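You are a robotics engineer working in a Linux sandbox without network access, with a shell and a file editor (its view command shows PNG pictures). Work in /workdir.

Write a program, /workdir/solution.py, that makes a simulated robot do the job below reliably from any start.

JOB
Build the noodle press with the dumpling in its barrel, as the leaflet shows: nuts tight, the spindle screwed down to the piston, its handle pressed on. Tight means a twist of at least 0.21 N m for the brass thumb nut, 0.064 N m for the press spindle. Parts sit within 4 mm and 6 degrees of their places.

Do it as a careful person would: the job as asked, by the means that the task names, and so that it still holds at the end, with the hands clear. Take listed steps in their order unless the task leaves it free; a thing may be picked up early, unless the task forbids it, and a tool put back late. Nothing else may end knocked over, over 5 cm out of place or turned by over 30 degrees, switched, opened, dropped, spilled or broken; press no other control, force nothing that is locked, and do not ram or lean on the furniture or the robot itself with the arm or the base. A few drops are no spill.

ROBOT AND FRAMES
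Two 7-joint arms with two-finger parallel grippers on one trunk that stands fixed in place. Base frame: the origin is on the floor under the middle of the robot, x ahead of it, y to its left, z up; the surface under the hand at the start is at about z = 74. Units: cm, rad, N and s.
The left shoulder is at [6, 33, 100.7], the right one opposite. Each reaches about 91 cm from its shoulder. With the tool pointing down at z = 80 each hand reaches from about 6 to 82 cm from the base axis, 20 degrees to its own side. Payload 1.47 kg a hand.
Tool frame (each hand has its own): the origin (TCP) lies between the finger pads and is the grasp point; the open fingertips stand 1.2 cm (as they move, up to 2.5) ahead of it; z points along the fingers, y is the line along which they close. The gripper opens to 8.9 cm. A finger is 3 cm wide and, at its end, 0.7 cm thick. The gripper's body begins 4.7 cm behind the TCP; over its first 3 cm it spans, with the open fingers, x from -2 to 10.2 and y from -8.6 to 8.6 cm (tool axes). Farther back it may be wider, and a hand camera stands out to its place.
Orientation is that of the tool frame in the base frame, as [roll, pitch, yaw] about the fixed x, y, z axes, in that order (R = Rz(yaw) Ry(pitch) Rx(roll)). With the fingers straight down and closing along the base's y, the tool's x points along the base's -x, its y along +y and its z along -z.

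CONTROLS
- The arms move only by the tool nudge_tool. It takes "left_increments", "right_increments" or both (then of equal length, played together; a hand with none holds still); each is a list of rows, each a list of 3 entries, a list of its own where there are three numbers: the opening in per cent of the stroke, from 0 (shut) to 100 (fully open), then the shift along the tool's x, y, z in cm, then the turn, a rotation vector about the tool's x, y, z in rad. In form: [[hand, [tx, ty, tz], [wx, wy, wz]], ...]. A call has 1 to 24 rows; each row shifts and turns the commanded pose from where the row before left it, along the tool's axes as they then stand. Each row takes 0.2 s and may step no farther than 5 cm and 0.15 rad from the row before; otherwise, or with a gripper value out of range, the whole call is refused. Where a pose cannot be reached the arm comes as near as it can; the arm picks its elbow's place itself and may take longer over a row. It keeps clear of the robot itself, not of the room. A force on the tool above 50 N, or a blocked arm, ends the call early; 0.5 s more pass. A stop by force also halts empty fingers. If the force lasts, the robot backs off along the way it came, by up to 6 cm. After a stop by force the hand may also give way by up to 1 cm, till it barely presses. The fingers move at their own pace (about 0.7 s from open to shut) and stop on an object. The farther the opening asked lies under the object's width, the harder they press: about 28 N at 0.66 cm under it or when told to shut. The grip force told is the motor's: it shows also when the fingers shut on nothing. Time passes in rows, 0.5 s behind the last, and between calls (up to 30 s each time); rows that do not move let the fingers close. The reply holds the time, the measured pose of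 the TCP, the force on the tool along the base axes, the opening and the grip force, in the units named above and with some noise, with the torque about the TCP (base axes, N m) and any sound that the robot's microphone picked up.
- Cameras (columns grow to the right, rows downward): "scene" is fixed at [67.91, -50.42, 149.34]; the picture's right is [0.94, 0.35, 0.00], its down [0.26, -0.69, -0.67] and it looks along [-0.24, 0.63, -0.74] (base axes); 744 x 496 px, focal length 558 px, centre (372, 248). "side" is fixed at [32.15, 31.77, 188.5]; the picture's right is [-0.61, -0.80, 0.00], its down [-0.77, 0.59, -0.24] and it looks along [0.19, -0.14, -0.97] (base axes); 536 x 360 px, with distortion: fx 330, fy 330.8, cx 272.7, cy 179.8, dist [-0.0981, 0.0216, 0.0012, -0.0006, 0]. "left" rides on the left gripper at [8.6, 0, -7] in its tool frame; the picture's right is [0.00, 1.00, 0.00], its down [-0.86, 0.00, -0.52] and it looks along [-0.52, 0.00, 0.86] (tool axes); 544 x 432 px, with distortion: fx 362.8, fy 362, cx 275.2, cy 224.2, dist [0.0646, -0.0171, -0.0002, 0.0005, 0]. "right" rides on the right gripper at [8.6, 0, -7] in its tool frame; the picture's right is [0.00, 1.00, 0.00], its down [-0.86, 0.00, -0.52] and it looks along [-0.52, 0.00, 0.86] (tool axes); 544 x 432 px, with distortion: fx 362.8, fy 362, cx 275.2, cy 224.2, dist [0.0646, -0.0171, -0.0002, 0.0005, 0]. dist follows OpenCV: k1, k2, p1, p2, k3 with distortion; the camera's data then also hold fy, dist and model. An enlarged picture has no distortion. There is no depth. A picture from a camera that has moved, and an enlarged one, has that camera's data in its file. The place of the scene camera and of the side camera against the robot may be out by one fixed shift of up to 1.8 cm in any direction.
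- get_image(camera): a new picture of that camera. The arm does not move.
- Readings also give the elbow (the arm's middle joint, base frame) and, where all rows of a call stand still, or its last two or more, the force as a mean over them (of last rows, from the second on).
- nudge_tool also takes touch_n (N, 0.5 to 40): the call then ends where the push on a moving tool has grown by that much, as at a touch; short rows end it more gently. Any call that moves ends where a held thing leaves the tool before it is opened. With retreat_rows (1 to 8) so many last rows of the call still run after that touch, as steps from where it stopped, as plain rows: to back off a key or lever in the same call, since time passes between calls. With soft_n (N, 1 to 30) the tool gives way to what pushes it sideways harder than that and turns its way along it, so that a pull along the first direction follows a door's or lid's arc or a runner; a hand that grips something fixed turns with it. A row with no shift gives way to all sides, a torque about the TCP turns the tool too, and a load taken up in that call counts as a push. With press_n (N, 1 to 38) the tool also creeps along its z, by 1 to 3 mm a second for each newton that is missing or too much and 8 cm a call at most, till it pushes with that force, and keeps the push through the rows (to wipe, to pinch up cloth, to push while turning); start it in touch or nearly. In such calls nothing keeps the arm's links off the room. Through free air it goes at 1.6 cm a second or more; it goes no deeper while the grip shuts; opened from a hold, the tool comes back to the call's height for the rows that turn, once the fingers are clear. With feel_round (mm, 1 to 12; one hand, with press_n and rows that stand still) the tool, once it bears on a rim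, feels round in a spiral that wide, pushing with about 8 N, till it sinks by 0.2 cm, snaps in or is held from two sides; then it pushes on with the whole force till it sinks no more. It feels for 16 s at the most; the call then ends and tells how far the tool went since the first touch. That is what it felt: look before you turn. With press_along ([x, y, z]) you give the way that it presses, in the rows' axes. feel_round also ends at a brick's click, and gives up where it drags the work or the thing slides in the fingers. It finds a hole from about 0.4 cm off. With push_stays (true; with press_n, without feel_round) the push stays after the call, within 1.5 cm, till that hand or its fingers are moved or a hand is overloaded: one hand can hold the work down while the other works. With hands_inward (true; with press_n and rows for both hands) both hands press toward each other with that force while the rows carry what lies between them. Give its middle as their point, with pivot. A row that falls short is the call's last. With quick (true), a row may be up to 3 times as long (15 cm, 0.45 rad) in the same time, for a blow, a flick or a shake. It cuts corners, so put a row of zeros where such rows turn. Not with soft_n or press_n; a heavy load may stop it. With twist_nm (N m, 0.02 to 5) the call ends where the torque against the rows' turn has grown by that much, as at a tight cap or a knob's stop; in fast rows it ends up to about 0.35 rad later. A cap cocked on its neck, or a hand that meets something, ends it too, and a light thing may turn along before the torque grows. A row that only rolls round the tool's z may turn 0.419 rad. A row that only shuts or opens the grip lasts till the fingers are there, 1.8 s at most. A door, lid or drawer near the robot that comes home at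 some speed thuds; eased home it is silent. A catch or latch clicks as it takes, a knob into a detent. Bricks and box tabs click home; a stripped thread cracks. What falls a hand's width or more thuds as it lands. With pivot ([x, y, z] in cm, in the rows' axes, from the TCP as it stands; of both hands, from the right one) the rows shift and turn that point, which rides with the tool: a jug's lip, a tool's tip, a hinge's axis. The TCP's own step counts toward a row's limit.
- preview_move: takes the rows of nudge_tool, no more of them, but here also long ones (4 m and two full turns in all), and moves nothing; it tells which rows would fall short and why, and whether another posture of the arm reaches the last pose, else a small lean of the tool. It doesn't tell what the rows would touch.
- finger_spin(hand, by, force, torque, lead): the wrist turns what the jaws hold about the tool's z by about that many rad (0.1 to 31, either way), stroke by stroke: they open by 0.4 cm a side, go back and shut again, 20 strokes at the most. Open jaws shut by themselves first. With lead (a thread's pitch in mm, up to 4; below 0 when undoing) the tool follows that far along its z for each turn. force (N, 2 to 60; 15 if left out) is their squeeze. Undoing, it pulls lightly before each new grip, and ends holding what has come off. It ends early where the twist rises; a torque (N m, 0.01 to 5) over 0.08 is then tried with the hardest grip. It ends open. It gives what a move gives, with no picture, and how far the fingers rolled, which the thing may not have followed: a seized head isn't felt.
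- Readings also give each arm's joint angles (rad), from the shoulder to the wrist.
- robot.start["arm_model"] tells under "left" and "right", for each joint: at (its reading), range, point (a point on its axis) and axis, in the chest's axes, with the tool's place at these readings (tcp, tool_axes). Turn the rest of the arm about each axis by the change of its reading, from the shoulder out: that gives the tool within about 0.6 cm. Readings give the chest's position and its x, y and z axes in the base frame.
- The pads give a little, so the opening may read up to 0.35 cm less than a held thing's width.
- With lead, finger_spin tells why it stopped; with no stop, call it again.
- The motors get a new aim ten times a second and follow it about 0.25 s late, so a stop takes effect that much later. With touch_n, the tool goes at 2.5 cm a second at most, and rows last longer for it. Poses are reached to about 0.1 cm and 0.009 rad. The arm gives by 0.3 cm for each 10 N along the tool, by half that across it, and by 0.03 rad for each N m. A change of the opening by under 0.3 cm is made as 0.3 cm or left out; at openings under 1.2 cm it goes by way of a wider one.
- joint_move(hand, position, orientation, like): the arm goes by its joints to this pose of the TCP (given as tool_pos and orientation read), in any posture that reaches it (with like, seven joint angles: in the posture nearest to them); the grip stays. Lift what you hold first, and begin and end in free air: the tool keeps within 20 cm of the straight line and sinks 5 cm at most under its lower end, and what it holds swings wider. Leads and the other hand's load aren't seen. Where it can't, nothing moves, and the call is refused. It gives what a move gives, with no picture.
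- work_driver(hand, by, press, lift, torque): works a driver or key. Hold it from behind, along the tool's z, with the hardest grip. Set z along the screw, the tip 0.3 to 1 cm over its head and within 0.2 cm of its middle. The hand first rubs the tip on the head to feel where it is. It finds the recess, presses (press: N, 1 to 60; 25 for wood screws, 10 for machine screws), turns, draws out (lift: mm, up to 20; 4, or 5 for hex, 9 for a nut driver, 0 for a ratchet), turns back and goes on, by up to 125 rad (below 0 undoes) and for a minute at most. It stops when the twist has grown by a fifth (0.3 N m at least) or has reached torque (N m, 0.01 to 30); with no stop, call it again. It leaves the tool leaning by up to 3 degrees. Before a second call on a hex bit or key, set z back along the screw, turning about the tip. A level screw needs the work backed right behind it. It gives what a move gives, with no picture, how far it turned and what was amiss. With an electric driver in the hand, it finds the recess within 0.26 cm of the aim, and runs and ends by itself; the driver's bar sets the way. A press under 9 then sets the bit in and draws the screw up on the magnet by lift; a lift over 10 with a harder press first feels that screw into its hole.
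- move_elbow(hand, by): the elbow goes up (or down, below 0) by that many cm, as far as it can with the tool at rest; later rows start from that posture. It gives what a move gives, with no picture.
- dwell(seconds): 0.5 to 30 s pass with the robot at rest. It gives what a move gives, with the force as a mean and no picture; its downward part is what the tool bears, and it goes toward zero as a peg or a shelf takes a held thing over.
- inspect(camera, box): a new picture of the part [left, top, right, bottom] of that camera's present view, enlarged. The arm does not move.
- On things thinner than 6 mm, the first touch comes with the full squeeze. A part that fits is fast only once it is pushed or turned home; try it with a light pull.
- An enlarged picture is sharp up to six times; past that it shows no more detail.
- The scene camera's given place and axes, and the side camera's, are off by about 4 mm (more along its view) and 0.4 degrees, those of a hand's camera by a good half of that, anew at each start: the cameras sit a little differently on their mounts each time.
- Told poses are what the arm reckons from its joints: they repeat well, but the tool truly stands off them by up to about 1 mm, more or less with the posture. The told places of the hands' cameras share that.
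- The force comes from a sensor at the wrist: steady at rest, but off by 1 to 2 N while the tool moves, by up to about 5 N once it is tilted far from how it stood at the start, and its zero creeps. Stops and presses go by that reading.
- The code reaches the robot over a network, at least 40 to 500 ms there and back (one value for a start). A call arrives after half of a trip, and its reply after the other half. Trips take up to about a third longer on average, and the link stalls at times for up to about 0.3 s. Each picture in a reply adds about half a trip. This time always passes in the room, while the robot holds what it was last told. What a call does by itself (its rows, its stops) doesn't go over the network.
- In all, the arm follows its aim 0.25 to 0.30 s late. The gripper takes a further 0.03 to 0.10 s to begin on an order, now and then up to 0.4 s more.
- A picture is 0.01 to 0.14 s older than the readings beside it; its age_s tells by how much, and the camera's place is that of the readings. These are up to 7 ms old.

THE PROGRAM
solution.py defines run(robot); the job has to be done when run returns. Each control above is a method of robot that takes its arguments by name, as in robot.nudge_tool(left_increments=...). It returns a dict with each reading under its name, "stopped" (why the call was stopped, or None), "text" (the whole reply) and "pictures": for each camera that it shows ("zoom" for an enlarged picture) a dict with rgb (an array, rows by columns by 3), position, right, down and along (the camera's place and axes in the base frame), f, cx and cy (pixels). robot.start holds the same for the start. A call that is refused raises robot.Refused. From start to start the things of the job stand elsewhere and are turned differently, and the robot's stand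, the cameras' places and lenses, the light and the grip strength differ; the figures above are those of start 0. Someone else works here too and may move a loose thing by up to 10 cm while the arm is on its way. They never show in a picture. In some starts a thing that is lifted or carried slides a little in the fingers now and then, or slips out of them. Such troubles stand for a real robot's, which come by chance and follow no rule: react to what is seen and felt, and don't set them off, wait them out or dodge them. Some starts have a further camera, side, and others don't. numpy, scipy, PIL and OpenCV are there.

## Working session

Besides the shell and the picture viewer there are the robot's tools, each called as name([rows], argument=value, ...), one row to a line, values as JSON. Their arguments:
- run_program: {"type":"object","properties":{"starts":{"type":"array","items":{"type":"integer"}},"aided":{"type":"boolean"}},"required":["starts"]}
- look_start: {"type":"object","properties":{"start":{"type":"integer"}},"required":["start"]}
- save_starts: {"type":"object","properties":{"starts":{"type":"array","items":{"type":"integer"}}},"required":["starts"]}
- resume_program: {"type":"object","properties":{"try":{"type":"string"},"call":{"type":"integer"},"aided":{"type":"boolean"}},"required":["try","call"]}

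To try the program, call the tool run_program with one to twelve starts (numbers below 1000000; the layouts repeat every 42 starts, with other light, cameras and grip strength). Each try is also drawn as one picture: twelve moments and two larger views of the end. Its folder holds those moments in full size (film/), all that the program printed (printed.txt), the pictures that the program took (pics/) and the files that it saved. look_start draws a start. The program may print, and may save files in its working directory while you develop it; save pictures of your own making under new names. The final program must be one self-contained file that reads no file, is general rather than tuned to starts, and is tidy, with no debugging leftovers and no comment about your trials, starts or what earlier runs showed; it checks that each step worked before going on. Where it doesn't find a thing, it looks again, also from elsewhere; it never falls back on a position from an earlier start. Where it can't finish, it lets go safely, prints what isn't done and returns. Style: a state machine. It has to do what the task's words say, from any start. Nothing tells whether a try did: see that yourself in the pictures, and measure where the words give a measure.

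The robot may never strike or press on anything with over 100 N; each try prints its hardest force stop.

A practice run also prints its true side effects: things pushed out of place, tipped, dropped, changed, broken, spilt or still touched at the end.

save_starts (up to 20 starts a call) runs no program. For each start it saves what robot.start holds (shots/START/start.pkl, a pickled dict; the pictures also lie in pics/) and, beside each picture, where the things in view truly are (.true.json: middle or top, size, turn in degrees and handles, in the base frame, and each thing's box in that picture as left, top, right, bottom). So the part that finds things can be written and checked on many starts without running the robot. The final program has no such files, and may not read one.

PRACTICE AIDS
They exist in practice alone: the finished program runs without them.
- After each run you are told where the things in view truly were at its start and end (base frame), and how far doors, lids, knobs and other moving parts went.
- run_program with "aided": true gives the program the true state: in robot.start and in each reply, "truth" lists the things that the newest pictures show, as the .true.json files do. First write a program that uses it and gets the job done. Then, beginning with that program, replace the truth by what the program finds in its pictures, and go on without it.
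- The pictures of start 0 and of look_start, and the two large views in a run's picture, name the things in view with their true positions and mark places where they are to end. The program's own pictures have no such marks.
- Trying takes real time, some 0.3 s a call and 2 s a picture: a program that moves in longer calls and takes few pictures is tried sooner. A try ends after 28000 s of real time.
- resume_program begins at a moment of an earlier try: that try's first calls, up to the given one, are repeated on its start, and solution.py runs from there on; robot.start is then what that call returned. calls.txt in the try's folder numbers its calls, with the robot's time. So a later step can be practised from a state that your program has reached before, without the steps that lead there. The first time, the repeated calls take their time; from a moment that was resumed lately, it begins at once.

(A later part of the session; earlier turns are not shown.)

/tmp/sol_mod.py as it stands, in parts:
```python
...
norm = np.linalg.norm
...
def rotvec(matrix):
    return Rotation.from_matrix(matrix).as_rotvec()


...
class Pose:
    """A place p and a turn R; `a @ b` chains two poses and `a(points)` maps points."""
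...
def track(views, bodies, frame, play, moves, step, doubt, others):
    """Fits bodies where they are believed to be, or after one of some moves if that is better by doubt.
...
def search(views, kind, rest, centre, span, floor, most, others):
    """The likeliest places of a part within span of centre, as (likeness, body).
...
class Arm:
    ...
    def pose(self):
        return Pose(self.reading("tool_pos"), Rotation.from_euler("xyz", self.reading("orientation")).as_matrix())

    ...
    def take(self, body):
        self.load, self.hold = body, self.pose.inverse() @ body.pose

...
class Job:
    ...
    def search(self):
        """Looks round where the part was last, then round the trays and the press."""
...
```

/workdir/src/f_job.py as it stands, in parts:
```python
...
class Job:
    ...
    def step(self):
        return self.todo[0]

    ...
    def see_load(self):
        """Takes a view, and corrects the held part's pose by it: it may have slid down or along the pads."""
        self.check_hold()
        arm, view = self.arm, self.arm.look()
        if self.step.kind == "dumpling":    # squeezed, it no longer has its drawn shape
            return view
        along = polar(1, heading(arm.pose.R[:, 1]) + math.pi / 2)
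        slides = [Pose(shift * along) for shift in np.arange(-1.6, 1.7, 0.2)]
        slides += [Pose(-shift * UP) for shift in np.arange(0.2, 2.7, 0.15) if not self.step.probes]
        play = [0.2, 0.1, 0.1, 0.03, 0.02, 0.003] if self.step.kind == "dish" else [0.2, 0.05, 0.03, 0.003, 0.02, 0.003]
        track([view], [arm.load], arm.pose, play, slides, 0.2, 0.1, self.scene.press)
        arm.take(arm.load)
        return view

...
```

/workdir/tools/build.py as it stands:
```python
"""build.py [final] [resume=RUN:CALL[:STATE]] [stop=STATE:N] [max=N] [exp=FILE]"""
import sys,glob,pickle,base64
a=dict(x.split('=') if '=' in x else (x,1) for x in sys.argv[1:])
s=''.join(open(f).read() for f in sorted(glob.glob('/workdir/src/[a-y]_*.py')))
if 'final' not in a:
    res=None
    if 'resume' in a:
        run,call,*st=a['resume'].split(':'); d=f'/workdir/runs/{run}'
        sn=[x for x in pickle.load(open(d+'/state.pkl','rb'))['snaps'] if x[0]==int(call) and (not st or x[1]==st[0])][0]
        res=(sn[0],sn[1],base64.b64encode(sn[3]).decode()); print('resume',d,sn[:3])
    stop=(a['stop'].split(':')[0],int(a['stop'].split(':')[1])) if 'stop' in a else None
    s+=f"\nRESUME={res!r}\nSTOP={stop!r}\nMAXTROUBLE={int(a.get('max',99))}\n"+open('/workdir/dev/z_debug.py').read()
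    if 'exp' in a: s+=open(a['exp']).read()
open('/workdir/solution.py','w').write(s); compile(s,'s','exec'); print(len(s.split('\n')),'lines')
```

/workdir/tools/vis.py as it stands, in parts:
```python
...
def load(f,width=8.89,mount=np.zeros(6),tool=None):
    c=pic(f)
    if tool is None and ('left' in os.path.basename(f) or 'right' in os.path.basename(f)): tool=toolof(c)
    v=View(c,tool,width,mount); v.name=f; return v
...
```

run_program(starts=[27,28,30,33,34,39], aided=true)

```text
start 27: the program ran to its end; ended at 230 s after 110 calls; force stops 0; side effects: press foot is still touched; press leg2 is still touched; picture: runs/042_start27/film.png
truly, at the start (base frame, cm): cast iron press foot middle [61.2, 15.0, 75.6], turned -90.0 degrees; catch dish middle [50.5, 35.6, 75.2], turned -88.0 degrees; three-cornered plate middle [51.2, 56.2, 74.8], turned -88.0 degrees; three-armed yoke middle [66.7, 56.6, 75.4], turned -88.0 degrees; press leg middle [72.2, -3.5, 84.4], turned -90.0 degrees; brass sleeve middle [62.7, -3.5, 79.1], turned -90.0 degrees; press leg middle [72.2, -11.0, 84.4], turned -90.0 degrees; brass sleeve middle [62.7, -11.0, 79.1], turned -90.0 degrees; press leg middle [72.2, -18.5, 84.4], turned -90.0 degrees; brass sleeve middle [62.7, -18.5, 79.1], turned -90.0 degrees; holed die cup middle [61.5, 34.9, 75.6], turned -88.0 degrees; press barrel middle [62.7, -28.0, 77.5], turned -90.0 degrees; rice dumpling middle [48.7, -28.0, 76.1], turned -90.0 degrees; press piston middle [54.2, -18.5, 77.0], turned -90.0 degrees; brass thumb nut middle [47.2, -3.5, 75.1], turned -90.0 degrees; brass thumb nut middle [47.2, -11.0, 75.1], turned -90.0 degrees
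truly, at the end (base frame, cm): cast iron press foot middle [61.2, 15.0, 75.6], turned -90.0 degrees; catch dish middle [61.2, 15.1, 76.2], turned -73.0 degrees; three-cornered plate middle [51.2, 56.2, 74.8], turned -88.0 degrees; three-armed yoke middle [66.7, 56.6, 75.4], turned -88.0 degrees; press leg middle [68.4, 15.0, 85.4], turned -90.0 degrees; brass sleeve middle [62.7, -3.5, 79.1], turned -90.0 degrees; press leg middle [57.6, 21.3, 85.4], turned 30.0 degrees; brass sleeve middle [62.7, -11.0, 79.1], turned -90.0 degrees; press leg middle [57.7, 9.0, 85.5], turned -30.0 degrees; brass sleeve middle [62.7, -18.5, 79.1], turned -90.0 degrees; holed die cup middle [61.5, 34.9, 75.6], turned -88.0 degrees; press barrel middle [62.7, -28.0, 77.5], turned -90.0 degrees; rice dumpling middle [48.7, -28.0, 76.1], turned -90.0 degrees; press piston middle [54.2, -18.5, 77.0], turned -90.0 degrees; brass thumb nut middle [47.2, -3.5, 75.1], turned -90.0 degrees; brass thumb nut middle [47.2, -11.0, 75.1], turned -90.0 degrees
2, 15.0, 75.6, -90.0, 0], [61.2, 15.1, 76.2, -73.0, 0], [68.4, 15.0, 85.4, -90.0, 0], [57.6, 21.3, 85.4, 30.0, 0], [57.7, 9.0, 85.5, -30.0, 2], [0.0, 0.2, 0.8]]
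Traceback (most recent call last):
  File "solution.py", line 1768, in run
    _D['job'] = job = Job(robot); job.run()
                                  ~~~~~~~^^
  File "solution.py", line 1184, in run
    state = self.enter(state)
  File "solution.py", line 1740, in _enter
    if STOP and state.name == STOP[0] and len(self.todo) <= STOP[1] and 'experiment' in _G: experiment(self); return State.END
                                                                                            ~~~~~~~~~~^^^^^^
  File "solution.py", line 1821, in experiment
    other.nudge([(STILL, STILL)] * 14, press_n=22, press_along=(-UP @ other.pose.R).tolist(), push_stays=True)
    ~~~~~~~~~~~^^^^^^^^^^^^^^^^^^^^^^^^^^^^^^^^^^^^^^^^^^^^^^^^^^^^^^^^^^^^^^^^^^^^^^^^^^^^^^^^^^^^^^^^^^^^^^^
  File "solution.py", line 844, in nudge
    return any(self.call("nudge_tool", **{f"{self.hand}_increments": rows[k:k + 24]}, **options)
  File "solution.py", line 844, in <genexpr>
    return any(self.call("nudge_tool", **{f"{self.hand}_increments": rows[k:k + 24]}, **options)
               ~~~~~~~~~^^^^^^^^^^^^^^^^^^^^^^^^^^^^^^^^^^^^^^^^^^^^^^^^^^^^^^^^^^^^^^^^^^^^^^^^
  File "solution.py", line 836, in call
    reply = self.link.call(control, **arguments)
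  File "solution.py", line 1699, in _call
    opts = {a: (np.round(b, 2).tolist() if not isinstance(b, str) else b) for a, b in k.items() if 'incre' not in a and a not in ('hand', 'camera', 'press_along', 'like', 'orientation', 'position')}
                ~~~~~~~~^^^^^^
numpy._core._exceptions._UFuncOutputCastingError: Cannot cast ufunc 'multiply' output from dtype('float64') to dtype('bool') with casting rule 'same_kind'

start 28: the program ran to its end; ended at 257 s after 111 calls; force stops 0; side effects: press foot is still touched; press leg2 is still touched; picture: runs/042_start28/film.png
truly, at the start (base frame, cm): cast iron press foot middle [46.2, 15.0, 75.6], turned -90.0 degrees; catch dish middle [36.0, 34.5, 75.2], turned -90.0 degrees; three-cornered plate middle [37.2, 55.0, 74.8], turned -90.0 degrees; three-armed yoke middle [52.7, 55.1, 75.4], turned -90.0 degrees; press leg middle [57.2, -3.5, 84.4], turned -90.0 degrees; brass sleeve middle [47.7, -3.5, 79.1], turned -90.0 degrees; press leg middle [57.2, -11.0, 84.4], turned -90.0 degrees; brass sleeve middle [47.7, -11.0, 79.1], turned -90.0 degrees; press leg middle [57.2, -18.5, 84.4], turned -90.0 degrees; brass sleeve middle [47.7, -18.5, 79.1], turned -90.0 degrees; holed die cup middle [47.0, 33.6, 75.6], turned -90.0 degrees; press barrel middle [47.7, -28.0, 77.5], turned -90.0 degrees; rice dumpling middle [33.7, -28.0, 76.1], turned -90.0 degrees; press piston middle [39.2, -18.5, 77.0], turned -90.0 degrees; brass thumb nut middle [32.2, -3.5, 75.1], turned -90.0 degrees; brass thumb nut middle [32.2, -11.0, 75.1], turned -90.0 degrees
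truly, at the end (base frame, cm): cast iron press foot middle [46.2, 15.0, 75.6], turned -90.0 degrees; catch dish middle [46.2, 15.1, 76.2], turned -92.0 degrees; three-cornered plate middle [37.2, 55.0, 74.8], turned -90.0 degrees; three-armed yoke middle [52.7, 55.1, 75.4], turned -90.0 degrees; press leg middle [53.4, 15.0, 85.4], turned -90.0 degrees; brass sleeve middle [47.7, -3.5, 79.1], turned -90.0 degrees; press leg middle [42.6, 21.2, 85.4], turned -60.0 degrees; brass sleeve middle [47.7, -11.0, 79.1], turned -90.0 degrees; press leg middle [42.6, 8.8, 85.5], turned -30.0 degrees; brass sleeve middle [47.7, -18.5, 79.1], turned -90.0 degrees; holed die cup middle [47.0, 33.6, 75.6], turned -90.0 degrees; press barrel middle [47.7, -28.0, 77.5], turned -90.0 degrees; rice dumpling middle [33.7, -28.0, 76.1], turned -90.0 degrees; press piston middle [39.2, -18.5, 77.0], turned -90.0 degrees; brass thumb nut middle [32.2, -3.5, 75.1], turned -90.0 degrees; brass thumb nut middle [32.2, -11.0, 75.1], turned -90.0 degrees
 15.0, 75.6, -90.0, 0], [46.2, 15.1, 76.2, -92.0, 0], [53.4, 15.0, 85.4, -90.0, 0], [42.6, 21.2, 85.4, -60.0, 0], [42.7, 8.8, 85.5, -30.0, 1], [-0.7, 0.4, 1.4]]
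Traceback (most recent call last):
  File "solution.py", line 1768, in run
    _D['job'] = job = Job(robot); job.run()
                                  ~~~~~~~^^
  File "solution.py", line 1184, in run
    state = self.enter(state)
  File "solution.py", line 1740, in _enter
    if STOP and state.name == STOP[0] and len(self.todo) <= STOP[1] and 'experiment' in _G: experiment(self); return State.END
                                                                                            ~~~~~~~~~~^^^^^^
  File "solution.py", line 1821, in experiment
    other.nudge([(STILL, STILL)] * 14, press_n=22, press_along=(-UP @ other.pose.R).tolist(), push_stays=True)
    ~~~~~~~~~~~^^^^^^^^^^^^^^^^^^^^^^^^^^^^^^^^^^^^^^^^^^^^^^^^^^^^^^^^^^^^^^^^^^^^^^^^^^^^^^^^^^^^^^^^^^^^^^^
  File "solution.py", line 844, in nudge
    return any(self.call("nudge_tool", **{f"{self.hand}_increments": rows[k:k + 24]}, **options)
  File "solution.py", line 844, in <genexpr>
    return any(self.call("nudge_tool", **{f"{self.hand}_increments": rows[k:k + 24]}, **options)
               ~~~~~~~~~^^^^^^^^^^^^^^^^^^^^^^^^^^^^^^^^^^^^^^^^^^^^^^^^^^^^^^^^^^^^^^^^^^^^^^^^
  File "solution.py", line 836, in call
    reply = self.link.call(control, **arguments)
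  File "solution.py", line 1699, in _call
    opts = {a: (np.round(b, 2).tolist() if not isinstance(b, str) else b) for a, b in k.items() if 'incre' not in a and a not in ('hand', 'camera', 'press_along', 'like', 'orientation', 'position')}
                ~~~~~~~~^^^^^^
numpy._core._exceptions._UFuncOutputCastingError: Cannot cast ufunc 'multiply' output from dtype('float64') to dtype('bool') with casting rule 'same_kind'

start 30: the program ran to its end; ended at 250 s after 111 calls; force stops 0; side effects: press foot is still touched; press leg2 is still touched; picture: runs/042_start30/film.png
truly, at the start (base frame, cm): cast iron press foot middle [47.4, 25.4, 75.6], turned -91.0 degrees; catch dish middle [36.0, 46.3, 75.2], turned -86.0 degrees; three-cornered plate middle [36.0, 66.8, 74.8], turned -86.0 degrees; three-armed yoke middle [51.5, 67.8, 75.4], turned -86.0 degrees; press leg middle [57.2, 6.5, 84.4], turned -90.0 degrees; brass sleeve middle [47.7, 6.5, 79.1], turned -90.0 degrees; press leg middle [57.2, -1.0, 84.4], turned -90.0 degrees; brass sleeve middle [47.7, -1.0, 79.1], turned -90.0 degrees; press leg middle [57.2, -8.5, 84.4], turned -90.0 degrees; brass sleeve middle [47.7, -8.5, 79.1], turned -90.0 degrees; holed die cup middle [47.1, 46.0, 75.6], turned -86.0 degrees; press barrel middle [47.7, -18.0, 77.5], turned -90.0 degrees; rice dumpling middle [33.7, -18.0, 76.1], turned -90.0 degrees; press piston middle [39.2, -8.5, 77.0], turned -90.0 degrees; brass thumb nut middle [32.2, 6.5, 75.1], turned -90.0 degrees; brass thumb nut middle [32.2, -1.0, 75.1], turned -90.0 degrees
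truly, at the end (base frame, cm): cast iron press foot middle [47.4, 25.4, 75.6], turned -91.0 degrees; catch dish middle [47.4, 25.3, 76.2], turned -73.0 degrees; three-cornered plate middle [36.0, 66.8, 74.8], turned -86.0 degrees; three-armed yoke middle [51.5, 67.8, 75.4], turned -86.0 degrees; press leg middle [54.6, 25.3, 85.4], turned -1.0 degrees; brass sleeve middle [47.7, 6.5, 79.1], turned -90.0 degrees; press leg middle [43.9, 31.6, 85.4], turned -61.0 degrees; brass sleeve middle [47.7, -1.0, 79.1], turned -90.0 degrees; press leg middle [43.8, 19.2, 85.5], turned -30.0 degrees; brass sleeve middle [47.7, -8.5, 79.1], turned -90.0 degrees; holed die cup middle [47.1, 46.0, 75.6], turned -86.0 degrees; press barrel middle [47.7, -18.0, 77.5], turned -90.0 degrees; rice dumpling middle [33.7, -18.0, 76.1], turned -90.0 degrees; press piston middle [39.2, -8.5, 77.0], turned -90.0 degrees; brass thumb nut middle [32.2, 6.5, 75.1], turned -90.0 degrees; brass thumb nut middle [32.2, -1.0, 75.1], turned -90.0 degrees
25.4, 75.6, -91.0, 0], [47.4, 25.3, 76.2, -73.0, 0], [54.6, 25.3, 85.4, -1.0, 0], [43.9, 31.6, 85.4, -61.0, 0], [43.8, 19.2, 85.5, -30.0, 0], [-0.8, -0.8, 0.2]]
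Traceback (most recent call last):
  File "solution.py", line 1768, in run
    _D['job'] = job = Job(robot); job.run()
                                  ~~~~~~~^^
  File "solution.py", line 1184, in run
    state = self.enter(state)
  File "solution.py", line 1740, in _enter
    if STOP and state.name == STOP[0] and len(self.todo) <= STOP[1] and 'experiment' in _G: experiment(self); return State.END
                                                                                            ~~~~~~~~~~^^^^^^
  File "solution.py", line 1821, in experiment
    other.nudge([(STILL, STILL)] * 14, press_n=22, press_along=(-UP @ other.pose.R).tolist(), push_stays=True)
    ~~~~~~~~~~~^^^^^^^^^^^^^^^^^^^^^^^^^^^^^^^^^^^^^^^^^^^^^^^^^^^^^^^^^^^^^^^^^^^^^^^^^^^^^^^^^^^^^^^^^^^^^^^
  File "solution.py", line 844, in nudge
    return any(self.call("nudge_tool", **{f"{self.hand}_increments": rows[k:k + 24]}, **options)
  File "solution.py", line 844, in <genexpr>
    return any(self.call("nudge_tool", **{f"{self.hand}_increments": rows[k:k + 24]}, **options)
               ~~~~~~~~~^^^^^^^^^^^^^^^^^^^^^^^^^^^^^^^^^^^^^^^^^^^^^^^^^^^^^^^^^^^^^^^^^^^^^^^^
  File "solution.py", line 836, in call
    reply = self.link.call(control, **arguments)
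  File "solution.py", line 1699, in _call
    opts = {a: (np.round(b, 2).tolist() if not isinstance(b, str) else b) for a, b in k.items() if 'incre' not in a and a not in ('hand', 'camera', 'press_along', 'like', 'orientation', 'position')}
                ~~~~~~~~^^^^^^
numpy._core._exceptions._UFuncOutputCastingError: Cannot cast ufunc 'multiply' output from dtype('float64') to dtype('bool') with casting rule 'same_kind'

start 33: the program ran to its end; ended at 277 s after 112 calls; force stops 0; side effects: press foot is still touched; press leg2 is still touched; picture: runs/042_start33/film.png
truly, at the start (base frame, cm): cast iron press foot middle [46.2, 10.0, 75.6], turned -90.0 degrees; catch dish middle [35.6, 29.9, 75.2], turned -88.0 degrees; three-cornered plate middle [36.2, 50.5, 74.8], turned -88.0 degrees; three-armed yoke middle [51.7, 50.9, 75.4], turned -88.0 degrees; press leg middle [57.2, -8.5, 84.4], turned -90.0 degrees; brass sleeve middle [47.7, -8.5, 79.1], turned -90.0 degrees; press leg middle [57.2, -16.0, 84.4], turned -90.0 degrees; brass sleeve middle [47.7, -16.0, 79.1], turned -90.0 degrees; press leg middle [57.2, -23.5, 84.4], turned -90.0 degrees; brass sleeve middle [47.7, -23.5, 79.1], turned -90.0 degrees; holed die cup middle [46.6, 29.3, 75.6], turned -88.0 degrees; press barrel middle [47.7, -33.0, 77.5], turned -90.0 degrees; rice dumpling middle [33.7, -33.0, 76.1], turned -90.0 degrees; press piston middle [39.2, -23.5, 77.0], turned -90.0 degrees; brass thumb nut middle [32.2, -8.5, 75.1], turned -90.0 degrees; brass thumb nut middle [32.2, -16.0, 75.1], turned -90.0 degrees
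truly, at the end (base frame, cm): cast iron press foot middle [46.2, 10.0, 75.6], turned -90.0 degrees; catch dish middle [46.2, 10.0, 76.2], turned -87.0 degrees; three-cornered plate middle [36.2, 50.5, 74.8], turned -88.0 degrees; three-armed yoke middle [51.7, 50.9, 75.4], turned -88.0 degrees; press leg middle [53.4, 10.0, 85.4], turned -90.0 degrees; brass sleeve middle [47.7, -8.5, 79.1], turned -90.0 degrees; press leg middle [42.6, 16.3, 85.4], turned -60.0 degrees; brass sleeve middle [47.7, -16.0, 79.1], turned -90.0 degrees; press leg middle [42.6, 3.8, 85.5], turned -30.0 degrees; brass sleeve middle [47.7, -23.5, 79.1], turned -90.0 degrees; holed die cup middle [46.6, 29.3, 75.6], turned -88.0 degrees; press barrel middle [47.7, -33.0, 77.5], turned -90.0 degrees; rice dumpling middle [33.7, -33.0, 76.1], turned -90.0 degrees; press piston middle [39.2, -23.5, 77.0], turned -90.0 degrees; brass thumb nut middle [32.2, -8.5, 75.1], turned -90.0 degrees; brass thumb nut middle [32.2, -16.0, 75.1], turned -90.0 degrees
0.0, 75.6, -90.0, 0], [46.2, 10.0, 76.2, -87.0, 0], [53.4, 10.0, 85.4, -90.0, 0], [42.6, 16.3, 85.4, -60.0, 0], [42.6, 3.8, 85.5, -30.0, 0], [-0.9, -0.1, -0.3]]
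Traceback (most recent call last):
  File "solution.py", line 1768, in run
    _D['job'] = job = Job(robot); job.run()
                                  ~~~~~~~^^
  File "solution.py", line 1184, in run
    state = self.enter(state)
  File "solution.py", line 1740, in _enter
    if STOP and state.name == STOP[0] and len(self.todo) <= STOP[1] and 'experiment' in _G: experiment(self); return State.END
                                                                                            ~~~~~~~~~~^^^^^^
  File "solution.py", line 1821, in experiment
    other.nudge([(STILL, STILL)] * 14, press_n=22, press_along=(-UP @ other.pose.R).tolist(), push_stays=True)
    ~~~~~~~~~~~^^^^^^^^^^^^^^^^^^^^^^^^^^^^^^^^^^^^^^^^^^^^^^^^^^^^^^^^^^^^^^^^^^^^^^^^^^^^^^^^^^^^^^^^^^^^^^^
  File "solution.py", line 844, in nudge
    return any(self.call("nudge_tool", **{f"{self.hand}_increments": rows[k:k + 24]}, **options)
  File "solution.py", line 844, in <genexpr>
    return any(self.call("nudge_tool", **{f"{self.hand}_increments": rows[k:k + 24]}, **options)
               ~~~~~~~~~^^^^^^^^^^^^^^^^^^^^^^^^^^^^^^^^^^^^^^^^^^^^^^^^^^^^^^^^^^^^^^^^^^^^^^^^
  File "solution.py", line 836, in call
    reply = self.link.call(control, **arguments)
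  File "solution.py", line 1699, in _call
    opts = {a: (np.round(b, 2).tolist() if not isinstance(b, str) else b) for a, b in k.items() if 'incre' not in a and a not in ('hand', 'camera', 'press_along', 'like', 'orientation', 'position')}
                ~~~~~~~~^^^^^^
numpy._core._exceptions._UFuncOutputCastingError: Cannot cast ufunc 'multiply' output from dtype('float64') to dtype('bool') with casting rule 'same_kind'

start 34: the program ran to its end; ended at 285 s after 111 calls; force stops 0; side effects: press foot is still touched; press leg2 is still touched; picture: runs/042_start34/film.png
truly, at the start (base frame, cm): cast iron press foot middle [66.2, 10.0, 75.6], turned -90.0 degrees; catch dish middle [54.7, 32.1, 75.2], turned -89.0 degrees; three-cornered plate middle [55.6, 52.7, 74.8], turned -89.0 degrees; three-armed yoke middle [71.1, 53.0, 75.4], turned -89.0 degrees; press leg middle [77.2, -8.5, 84.4], turned -90.0 degrees; brass sleeve middle [67.7, -8.5, 79.1], turned -90.0 degrees; press leg middle [77.2, -16.0, 84.4], turned -90.0 degrees; brass sleeve middle [67.7, -16.0, 79.1], turned -90.0 degrees; press leg middle [77.2, -23.5, 84.4], turned -90.0 degrees; brass sleeve middle [67.7, -23.5, 79.1], turned -90.0 degrees; holed die cup middle [65.8, 31.4, 75.6], turned -89.0 degrees; press barrel middle [67.7, -33.0, 77.5], turned -90.0 degrees; rice dumpling middle [53.7, -33.0, 76.1], turned -90.0 degrees; press piston middle [59.2, -23.5, 77.0], turned -90.0 degrees; brass thumb nut middle [52.2, -8.5, 75.1], turned -90.0 degrees; brass thumb nut middle [52.2, -16.0, 75.1], turned -90.0 degrees
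truly, at the end (base frame, cm): cast iron press foot middle [66.2, 10.0, 75.6], turned -90.0 degrees; catch dish middle [66.2, 10.0, 76.2], turned -88.0 degrees; three-cornered plate middle [55.6, 52.7, 74.8], turned -89.0 degrees; three-armed yoke middle [71.1, 53.0, 75.4], turned -89.0 degrees; press leg middle [73.4, 10.0, 85.4], turned 0.0 degrees; brass sleeve middle [67.7, -8.5, 79.1], turned -90.0 degrees; press leg middle [62.6, 16.2, 85.4], turned -60.0 degrees; brass sleeve middle [67.7, -16.0, 79.1], turned -90.0 degrees; press leg middle [62.7, 3.8, 85.5], turned -30.0 degrees; brass sleeve middle [67.7, -23.5, 79.1], turned -90.0 degrees; holed die cup middle [65.8, 31.4, 75.6], turned -89.0 degrees; press barrel middle [67.7, -33.0, 77.5], turned -90.0 degrees; rice dumpling middle [53.7, -33.0, 76.1], turned -90.0 degrees; press piston middle [59.2, -23.5, 77.0], turned -90.0 degrees; brass thumb nut middle [52.2, -8.5, 75.1], turned -90.0 degrees; brass thumb nut middle [52.2, -16.0, 75.1], turned -90.0 degrees
.2, 10.0, 75.6, -90.0, 0], [66.2, 10.0, 76.2, -88.0, 0], [73.4, 10.0, 85.4, 0.0, 0], [62.6, 16.2, 85.4, -60.0, 0], [62.7, 3.9, 85.5, -30.0, 1], [0.1, 0.5, 0.4]]
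Traceback (most recent call last):
  File "solution.py", line 1768, in run
    _D['job'] = job = Job(robot); job.run()
                                  ~~~~~~~^^
  File "solution.py", line 1184, in run
    state = self.enter(state)
  File "solution.py", line 1740, in _enter
    if STOP and state.name == STOP[0] and len(self.todo) <= STOP[1] and 'experiment' in _G: experiment(self); return State.END
                                                                                            ~~~~~~~~~~^^^^^^
  File "solution.py", line 1821, in experiment
    other.nudge([(STILL, STILL)] * 14, press_n=22, press_along=(-UP @ other.pose.R).tolist(), push_stays=True)
    ~~~~~~~~~~~^^^^^^^^^^^^^^^^^^^^^^^^^^^^^^^^^^^^^^^^^^^^^^^^^^^^^^^^^^^^^^^^^^^^^^^^^^^^^^^^^^^^^^^^^^^^^^^
  File "solution.py", line 844, in nudge
    return any(self.call("nudge_tool", **{f"{self.hand}_increments": rows[k:k + 24]}, **options)
  File "solution.py", line 844, in <genexpr>
    return any(self.call("nudge_tool", **{f"{self.hand}_increments": rows[k:k + 24]}, **options)
               ~~~~~~~~~^^^^^^^^^^^^^^^^^^^^^^^^^^^^^^^^^^^^^^^^^^^^^^^^^^^^^^^^^^^^^^^^^^^^^^^^
  File "solution.py", line 836, in call
    reply = self.link.call(control, **arguments)
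  File "solution.py", line 1699, in _call
    opts = {a: (np.round(b, 2).tolist() if not isinstance(b, str) else b) for a, b in k.items() if 'incre' not in a and a not in ('hand', 'camera', 'press_along', 'like', 'orientation', 'position')}
                ~~~~~~~~^^^^^^
numpy._core._exceptions._UFuncOutputCastingError: Cannot cast ufunc 'multiply' output from dtype('float64') to dtype('bool') with casting rule 'same_kind'

start 39: the program ran to its end; ended at 248 s after 115 calls; force stops 0; side effects: press foot is still touched; press leg2 is still touched; picture: runs/042_start39/film.png
truly, at the start (base frame, cm): cast iron press foot middle [61.2, 15.0, 75.6], turned -90.0 degrees; catch dish middle [49.4, 35.9, 75.2], turned -93.0 degrees; three-cornered plate middle [51.8, 56.3, 74.8], turned -93.0 degrees; three-armed yoke middle [67.3, 55.4, 75.4], turned -93.0 degrees; press leg middle [72.2, -3.5, 84.4], turned -90.0 degrees; brass sleeve middle [62.7, -3.5, 79.1], turned -90.0 degrees; press leg middle [72.2, -11.0, 84.4], turned -90.0 degrees; brass sleeve middle [62.7, -11.0, 79.1], turned -90.0 degrees; press leg middle [72.2, -18.5, 84.4], turned -90.0 degrees; brass sleeve middle [62.7, -18.5, 79.1], turned -90.0 degrees; holed die cup middle [60.3, 34.3, 75.6], turned -93.0 degrees; press barrel middle [62.7, -28.0, 77.5], turned -90.0 degrees; rice dumpling middle [48.7, -28.0, 76.1], turned -90.0 degrees; press piston middle [54.2, -18.5, 77.0], turned -90.0 degrees; brass thumb nut middle [47.2, -3.5, 75.1], turned -90.0 degrees; brass thumb nut middle [47.2, -11.0, 75.1], turned -90.0 degrees
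truly, at the end (base frame, cm): cast iron press foot middle [61.2, 15.0, 75.6], turned -90.0 degrees; catch dish middle [61.3, 15.0, 76.2], turned -77.0 degrees; three-cornered plate middle [51.8, 56.3, 74.8], turned -93.0 degrees; three-armed yoke middle [67.3, 55.4, 75.4], turned -93.0 degrees; press leg middle [68.4, 15.0, 85.4], turned -90.0 degrees; brass sleeve middle [62.7, -3.5, 79.1], turned -90.0 degrees; press leg middle [57.6, 21.3, 85.4], turned 30.0 degrees; brass sleeve middle [62.7, -11.0, 79.1], turned -90.0 degrees; press leg middle [57.6, 8.9, 85.5], turned -30.0 degrees; brass sleeve middle [62.7, -18.5, 79.1], turned -90.0 degrees; holed die cup middle [60.3, 34.3, 75.6], turned -93.0 degrees; press barrel middle [62.7, -28.0, 77.5], turned -90.0 degrees; rice dumpling middle [48.7, -28.0, 76.1], turned -90.0 degrees; press piston middle [54.2, -18.5, 77.0], turned -90.0 degrees; brass thumb nut middle [47.2, -3.5, 75.1], turned -90.0 degrees; brass thumb nut middle [47.2, -11.0, 75.1], turned -90.0 degrees
15.0, 75.6, -90.0, 0], [61.3, 15.0, 76.2, -77.0, 0], [68.4, 15.0, 85.4, -90.0, 0], [57.6, 21.3, 85.4, 30.0, 0], [57.7, 8.9, 85.5, -31.0, 1], [-0.9, -1.2, -1.0]]
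Traceback (most recent call last):
  File "solution.py", line 1768, in run
    _D['job'] = job = Job(robot); job.run()
                                  ~~~~~~~^^
  File "solution.py", line 1184, in run
    state = self.enter(state)
  File "solution.py", line 1740, in _enter
    if STOP and state.name == STOP[0] and len(self.todo) <= STOP[1] and 'experiment' in _G: experiment(self); return State.END
                                                                                            ~~~~~~~~~~^^^^^^
  File "solution.py", line 1821, in experiment
    other.nudge([(STILL, STILL)] * 14, press_n=22, press_along=(-UP @ other.pose.R).tolist(), push_stays=True)
    ~~~~~~~~~~~^^^^^^^^^^^^^^^^^^^^^^^^^^^^^^^^^^^^^^^^^^^^^^^^^^^^^^^^^^^^^^^^^^^^^^^^^^^^^^^^^^^^^^^^^^^^^^^
  File "solution.py", line 844, in nudge
    return any(self.call("nudge_tool", **{f"{self.hand}_increments": rows[k:k + 24]}, **options)
  File "solution.py", line 844, in <genexpr>
    return any(self.call("nudge_tool", **{f"{self.hand}_increments": rows[k:k + 24]}, **options)
               ~~~~~~~~~^^^^^^^^^^^^^^^^^^^^^^^^^^^^^^^^^^^^^^^^^^^^^^^^^^^^^^^^^^^^^^^^^^^^^^^^
  File "solution.py", line 836, in call
    reply = self.link.call(control, **arguments)
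  File "solution.py", line 1699, in _call
    opts = {a: (np.round(b, 2).tolist() if not isinstance(b, str) else b) for a, b in k.items() if 'incre' not in a and a not in ('hand', 'camera', 'press_along', 'like', 'orientation', 'position')}
                ~~~~~~~~^^^^^^
numpy._core._exceptions._UFuncOutputCastingError: Cannot cast ufunc 'multiply' output from dtype('float64') to dtype('bool') with casting rule 'same_kind'
```

```bash
cd /workdir; sed -i 's/if not isinstance(b, str) else b) for a, b in k.items()/if not isinstance(b, (str, bool)) else b) for a, b in k.items()/' dev/z_debug.py; n=$(grep -n "^CHOOSE leg" runs/042_start27/log.txt | tail -1 | cut -d: -f1); tail -n +$n runs/042_start27/log.txt | cut -c1-230
```

```text
CHOOSE leg call 88 t 181 
REACH leg call 88 t 181 right lean 15 facing 0->180 
   #89 [183.4] R nudge 1  p[ 59.96  16.28 109.63] f[ 0.1 -0.1 -0.2] t[0.03 0.   0.01] w3.0 g0.1 q[ 0.9   0.81 -0.64] 
   #90 [186.9] R nudge 15  p[ 69.78 -18.48 102.46] f[ 0.1 -0.1 -0.3] t[0.02 0.   0.  ] w3.0 g0.1 q[0.5  1.38 0.41] 
   #91 [186.9] R get_i   p[ 69.78 -18.48 102.46] f[ 0.1 -0.1 -0.3] t[0.02 0.   0.  ] w3.0 g0.1 q[0.5  1.38 0.41] 
      TRUE press leg [72.2, -18.5, 84.4] -90.0 0 [74.5, 94.4]
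      track leg d[ 0.06 -0.04  0.  ] r[0. 0. 0.] -> [ 72.34 -18.48  74.5 ] yaw 0.0 like 0.58
   #92 [188.3] R nudge 3  p[ 69.81 -18.42  99.37] f[ 0.  -0.3 -0.2] t[ 0.03 -0.03  0.01] w3.0 g0.1 q[0.5  1.47 0.43] 
   #93 [188.3] R get_i   p[ 69.81 -18.42  99.37] f[ 0.  -0.3 -0.2] t[ 0.03 -0.03  0.01] w3.0 g0.1 q[0.5  1.47 0.43] 
      TRUE press leg [72.2, -18.5, 84.4] -90.0 0 [74.5, 94.4]
      track leg d[-0.07  0.01  0.  ] r[0. 0. 0.] -> [ 72.27 -18.47  74.5 ] yaw 0.0 like 0.64
GRASP leg call 93 t 188 
   #94 [192.9] R nudge 19 {'touch_n': 7} p[ 71.99 -18.44  91.04] f[ 0.  -0.1  0. ] t[ 0.01 -0.01  0.01] w3.0 g0.0 q[0.47 1.48 0.48] 
   #95 [194.1] R nudge 1  p[ 71.99 -18.47  91.06] f[ 0.  -0.7  0.2] t[-0.06 -0.01  0.01] w0.8 g27.6 q[0.47 1.48 0.48] 
   #96 [195.6] R nudge 5  p[ 71.99 -18.45  94.57] f[-0.1  0.  -2. ] t[ 0.   -0.01  0.  ] w0.8 g27.9 q[0.48 1.43 0.46] 
ALIGN leg call 96 t 196 
   #97 [198.6] R nudge 11  p[ 57.55   8.45 100.13] f[ 0.  -0.1 -1.8] t[ 0.01 -0.02  0.  ] w0.8 g28.4 q[ 0.81  1.38 -0.18] 
   #98 [198.6] R get_i   p[ 57.55   8.45 100.13] f[ 0.  -0.1 -1.8] t[ 0.01 -0.02  0.  ] w0.8 g28.4 q[ 0.81  1.38 -0.18] 
      TRUE press leg [57.6, 8.7, 93.5] -29.0 0 [83.6, 103.5]
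      track leg d[ 0.07 -0.03 -0.04] r[ 0.76 -0.39 -0.  ] -> [57.74  8.69 83.53] yaw 60.5 like 0.67
      track foot+ d[-0.04  0.05 -0.  ] r[ 0.    0.   -0.09] -> [61.24 15.06 74.  ] yaw 0.2 like 0.71
   #99 [203.0] R nudge 16 {'touch_n': 7} p[57.64  8.76 94.77] f[ 0.   0.  -1.5] t[ 0.01 -0.01  0.01] w0.8 g28.0 q[ 0.77  1.45 -0.15] 
   #100 [203.0] R get_i   p[57.64  8.76 94.77] f[ 0.   0.  -1.5] t[ 0.01 -0.01  0.01] w0.8 g28.0 q[ 0.77  1.45 -0.15] 
      TRUE press leg [57.7, 8.9, 88.1] -30.0 1 [78.2, 98.1]
      track leg d[-0.05  0.05 -0.  ] r[0.2  0.12 0.  ] -> [57.68  8.83 78.16] yaw 60.3 like 0.66
      track foot+ d[-0.02  0.04 -0.  ] r[ 0.    0.   -0.02] -> [61.22 15.1  74.  ] yaw 0.2 like 0.69
SEAT leg call 100 t 203 
   #101 [204.6] R nudge 2 {'touch_n': 7} p[57.58  8.93 94.31] f[ 0.   0.4 -1.8] t[-0.04  0.01  0.  ] w0.8 g27.4 q[ 0.76  1.45 -0.14] 
   #102 [208.2] R nudge 15 {'touch_n': 5} p[57.67  8.91 92.71] f[ 0.   0.  -1.6] t[-0.01 -0.03  0.01] w0.8 g27.3 q[ 0.75  1.47 -0.14] 
   #103 [211.0] R nudge 14 {'touch_n': 4} p[57.73  8.94 92.1 ] f[-0.3 -0.2  0.2] t[-0.01 -0.02 -0.01] w0.8 g27.7 q[ 0.74  1.48 -0.13] stopped in row 11 (right hand): the force on the tool changed by as much as was asked; the comma
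      gap -0.01
   #105 [212.7] L nudge 1  p[ 43.97  58.95 109.79] f[-0.5  0.1  0.1] t[-0.03 -0.07  0.  ] w0.0 g21.3 q[0.02 1.73 0.  ] 
   #106 [218.1] L nudge 24  p[63.66 25.63 83.4 ] f[0.  0.3 0.6] t[0.   0.02 0.04] w0.0 g21.8 q[ 0.19  1.54 -2.2 ] 
   #107 [219.3] L nudge 3  p[65.32 22.61 81.03] f[ 0.2 -0.1  0.2] t[0.01 0.02 0.01] w0.0 g21.1 q[ 0.23  1.2  -2.23] 
   #108 [224.7] L nudge 24 {'touch_n': 5} p[65.38 22.51 78.21] f[0.2 0.2 0. ] t[-0.05  0.03  0.01] w0.0 g21.2 q[ 0.23  1.19 -2.25] 
   #109 [226.2] L nudge 10 {'touch_n': 5} p[65.4  22.55 78.1 ] f[0.  0.2 0.8] t[-0.02  0.01  0.02] w0.0 g21.9 q[ 0.23  1.19 -2.25] stopped in row 5 (left hand): the force on the tool changed by as much as was asked; the commanded 
Traceback (most recent call last):
  File "solution.py", line 1768, in run
    _D['job'] = job = Job(robot); job.run()
                                  ~~~~~~~^^
  File "solution.py", line 1184, in run
    state = self.enter(state)
  File "solution.py", line 1740, in _enter
    if STOP and state.name == STOP[0] and len(self.todo) <= STOP[1] and 'experiment' in _G: experiment(self); return State.END
                                                                                            ~~~~~~~~~~^^^^^^
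  File "solution.py", line 1821, in experiment
    other.nudge([(STILL, STILL)] * 14, press_n=22, press_along=(-UP @ other.pose.R).tolist(), push_stays=True)
    ~~~~~~~~~~~^^^^^^^^^^^^^^^^^^^^^^^^^^^^^^^^^^^^^^^^^^^^^^^^^^^^^^^^^^^^^^^^^^^^^^^^^^^^^^^^^^^^^^^^^^^^^^^
  File "solution.py", line 844, in nudge
    return any(self.call("nudge_tool", **{f"{self.hand}_increments": rows[k:k + 24]}, **options)
  File "solution.py", line 844, in <genexpr>
    return any(self.call("nudge_tool", **{f"{self.hand}_increments": rows[k:k + 24]}, **options)
               ~~~~~~~~~^^^^^^^^^^^^^^^^^^^^^^^^^^^^^^^^^^^^^^^^^^^^^^^^^^^^^^^^^^^^^^^^^^^^^^^^
  File "solution.py", line 836, in call
    reply = self.link.call(control, **arguments)
  File "solution.py", line 1699, in _call
    opts = {a: (np.round(b, 2).tolist() if not isinstance(b, str) else b) for a, b in k.items() if 'incre' not in a and a not in ('hand', 'camera', 'press_along', 'like', 'orientation', 'position')}
                ~~~~~~~~^^^^^^
numpy._core._exceptions._UFuncOutputCastingError: Cannot cast ufunc 'multiply' output from dtype('float64') to dtype('bool') with casting rule 'same_kind'
```

```bash
cd /workdir; cat > /tmp/lt.py <<'EOF'
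import glob,re,numpy as np
for f in sorted(glob.glob('/workdir/runs/04[12]_*/log.txt')+glob.glob('/workdir/runs/032_*/log.txt')):
    L=open(f).read().split('\n'); out=[]; st=None; lean=None
    for l in L:
        if re.match(r'[A-Z_]+ ',l):
            st=l.split()[:2]
            if st==['REACH','leg']: lean=l.split()[6][0]+l.split()[8]
            if st==['ALIGN','leg']: out.append(f'| {lean}')
        elif st==['ALIGN','leg']:
            if 'TRUE' in l: out.append('T'+l.split(']')[1].split()[1])
            if 'track leg' in l:
                r=np.array(re.search(r' r\[(.*?)\]',l).group(1).split(),float); out.append(f'v{np.hypot(*r[:2]):.1f}')
    print(f.split('/')[-2],' '.join(out))
EOF
python3 /tmp/lt.py
```

```text
032_start1 | r15 T0 v0.4 T0 v0.3 | r15 T0 v0.4 T0 v0.1 | r0 T0 v0.1 T0 v0.0
032_start10 | l0 T0 v0.4 T0 v0.3 | l0 T0 v0.3 T1 v0.4 | l15 T0 v0.3 T1 v0.2
032_start11 | r15 T0 v0.1 T0 v0.1 | r15 T1 v0.2 T1 v0.3 | r0 T0 v0.2 T0 v0.2
032_start12 | l15 T0 v0.9 T2 v0.1 | l15 T1 v0.6 T1 v0.1 | l15 T0 v0.1 T0 v0.3 | r0 T0 v0.4 | r0 T0 v0.8 T2 v0.0
032_start15 | l30 T0 v0.7 T1 v1.0 | r30 T0 v0.2 T0 v0.1 | r15 T0 v0.6 T0 v0.3
032_start2 | l30 T0 v0.1 T0 v0.3 | r30 T0 v0.0 T0 v0.3 | r15 T1 v0.3 T0 v0.0
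032_start3 | l15 T0 v0.6 T0 v0.3 | l15 T0 v0.5 T0 v0.1 | r15 T0 v0.5 T0 v0.4
032_start31 | l15 T0 v0.2 T0 v0.2 | r0 T0 v0.1 T0 v0.1 | r0 T0 v0.1 T0 v0.1
032_start5 
032_start6 | r15 T0 v0.5 T0 v0.4 | r15 T0 v0.3 T0 v0.1 | r0 T0 v0.2 T1 v0.2
032_start8 | l15 T0 v0.2 T0 v0.1 | r15 T0 v0.5 T0 v0.6 | r0 T0 v0.1 T0 v0.1
032_start9 | l0 T0 v0.4 T0 v0.3 | l0 T1 v0.2 T0 v0.1 | r0 T0 v0.3 T0 v0.1
041_start27 | l30 T0 v0.3 T0 v0.1 | r30 T0 v0.3 T0 v0.2 | r15 T0 v1.0 T0 v0.1
041_start28 | l0 T0 v0.1 T0 v0.1 | r0 T0 v0.2 T0 v0.2 | r0 T0 v0.0 T0 v0.1
041_start29 | r15 T0 v0.4 T1 v0.6 | r15 T1 v0.2 T0 v0.1 | r0 T1 v0.5 T0 v0.2
041_start30 | l0 T0 v0.7 T1 v0.3 | l0 T0 v0.1 T0 v0.2 | r0 T0 v0.1 T0 v0.1
041_start32 | l0 T0 v0.3 T0 v0.2 | l0 T0 v0.3 T1 v0.2 | l15 T0 v0.2 T0 v0.8
041_start33 | r0 T0 v0.2 T0 v0.4 | r0 T0 v0.3 T0 v0.2 | r0 T1 v0.3 T0 v0.2
041_start34 | r40 T1 v0.5 T1 v0.2 | r30 T0 v0.2 T0 v0.2 | r15 T0 v0.3 T0 v0.2
041_start35 | l0 T0 v0.5 T1 v0.1 | l0 T1 v0.0 T0 v0.2 | r0 T0 v0.1 T0 v0.1
041_start36 | l15 T0 v0.3 T0 v0.2 | l0 T0 v0.1 T0 v0.2 | l15 T0 v0.2 T0 v0.3 | r0 T0 v0.2 T0 v0.1
041_start37 | l0 T0 v0.3 T0 v0.2 | l15 T0 v0.2 T0 v0.1 | l15 T0 v0.8 T1 v0.2
041_start38 | l15 T0 v0.4 T0 v0.1 | l15 T0 v0.1 T0 v0.2 | r15 T0 v0.7 T0 v0.7 | r15 T2 v1.9 T0 v0.2
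041_start39 | l30 T1 v0.3 T0 v0.1 | r30 T1 v0.1 T0 v0.1 | r15 T0 v0.6 T0 v0.2 | l15 T0 v0.4 T1 v0.3
042_start27 | l30 T0 v0.5 T1 v0.3 | r30 T0 v0.1 T0 v0.2 | r15 T0 v0.9 T1 v0.2
042_start28 | l0 T0 v0.6 T0 v0.0 | r0 T0 v0.3 T0 v0.1 | r0 T0 v0.2 T0 v0.1
042_start30 | l0 T0 v0.7 T1 v0.2 | l0 T0 v0.1 T0 v0.0 | r0 T0 v0.3 T0 v0.1
042_start33 | r0 T0 v0.2 T0 v0.1 | r0 T0 v0.2 T0 v0.1 | r0 T0 v0.1 T0 v0.1
042_start34 | r40 T0 v0.3 T0 v0.3 | r30 T0 v0.1 T0 v0.0 | r15 T1 v0.1 T0 v0.3
042_start39 | l30 T0 v0.4 T1 v0.9 | r30 T0 v0.1 T0 v0.3 | r15 T0 v0.5 T0 v0.2
```

```bash
cd /workdir; python3 - <<'EOF'
p='src/f_job.py'; s=open(p).read()
old="""        track([view], [arm.load], arm.pose, play, slides, 0.2, 0.1, self.scene.press)
        arm.take(arm.load)
"""
new="""        before = arm.load.pose.R
        track([view], [arm.load], arm.pose, play, slides, 0.2, 0.1, self.scene.press)
        if self.step.kind == "leg" and norm(rotvec(before.T @ arm.load.pose.R)) < 0.022:
            arm.load.pose = Pose(arm.load.pose.p, before)   # seen from above, so small a tilt is unsure
        arm.take(arm.load)
"""
assert old in s; open(p,'w').write(s.replace(old,new))
EOF
python3 tools/build.py stop=RELEASE:15 exp=dev/x6.py
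```

```text
1854 lines
```

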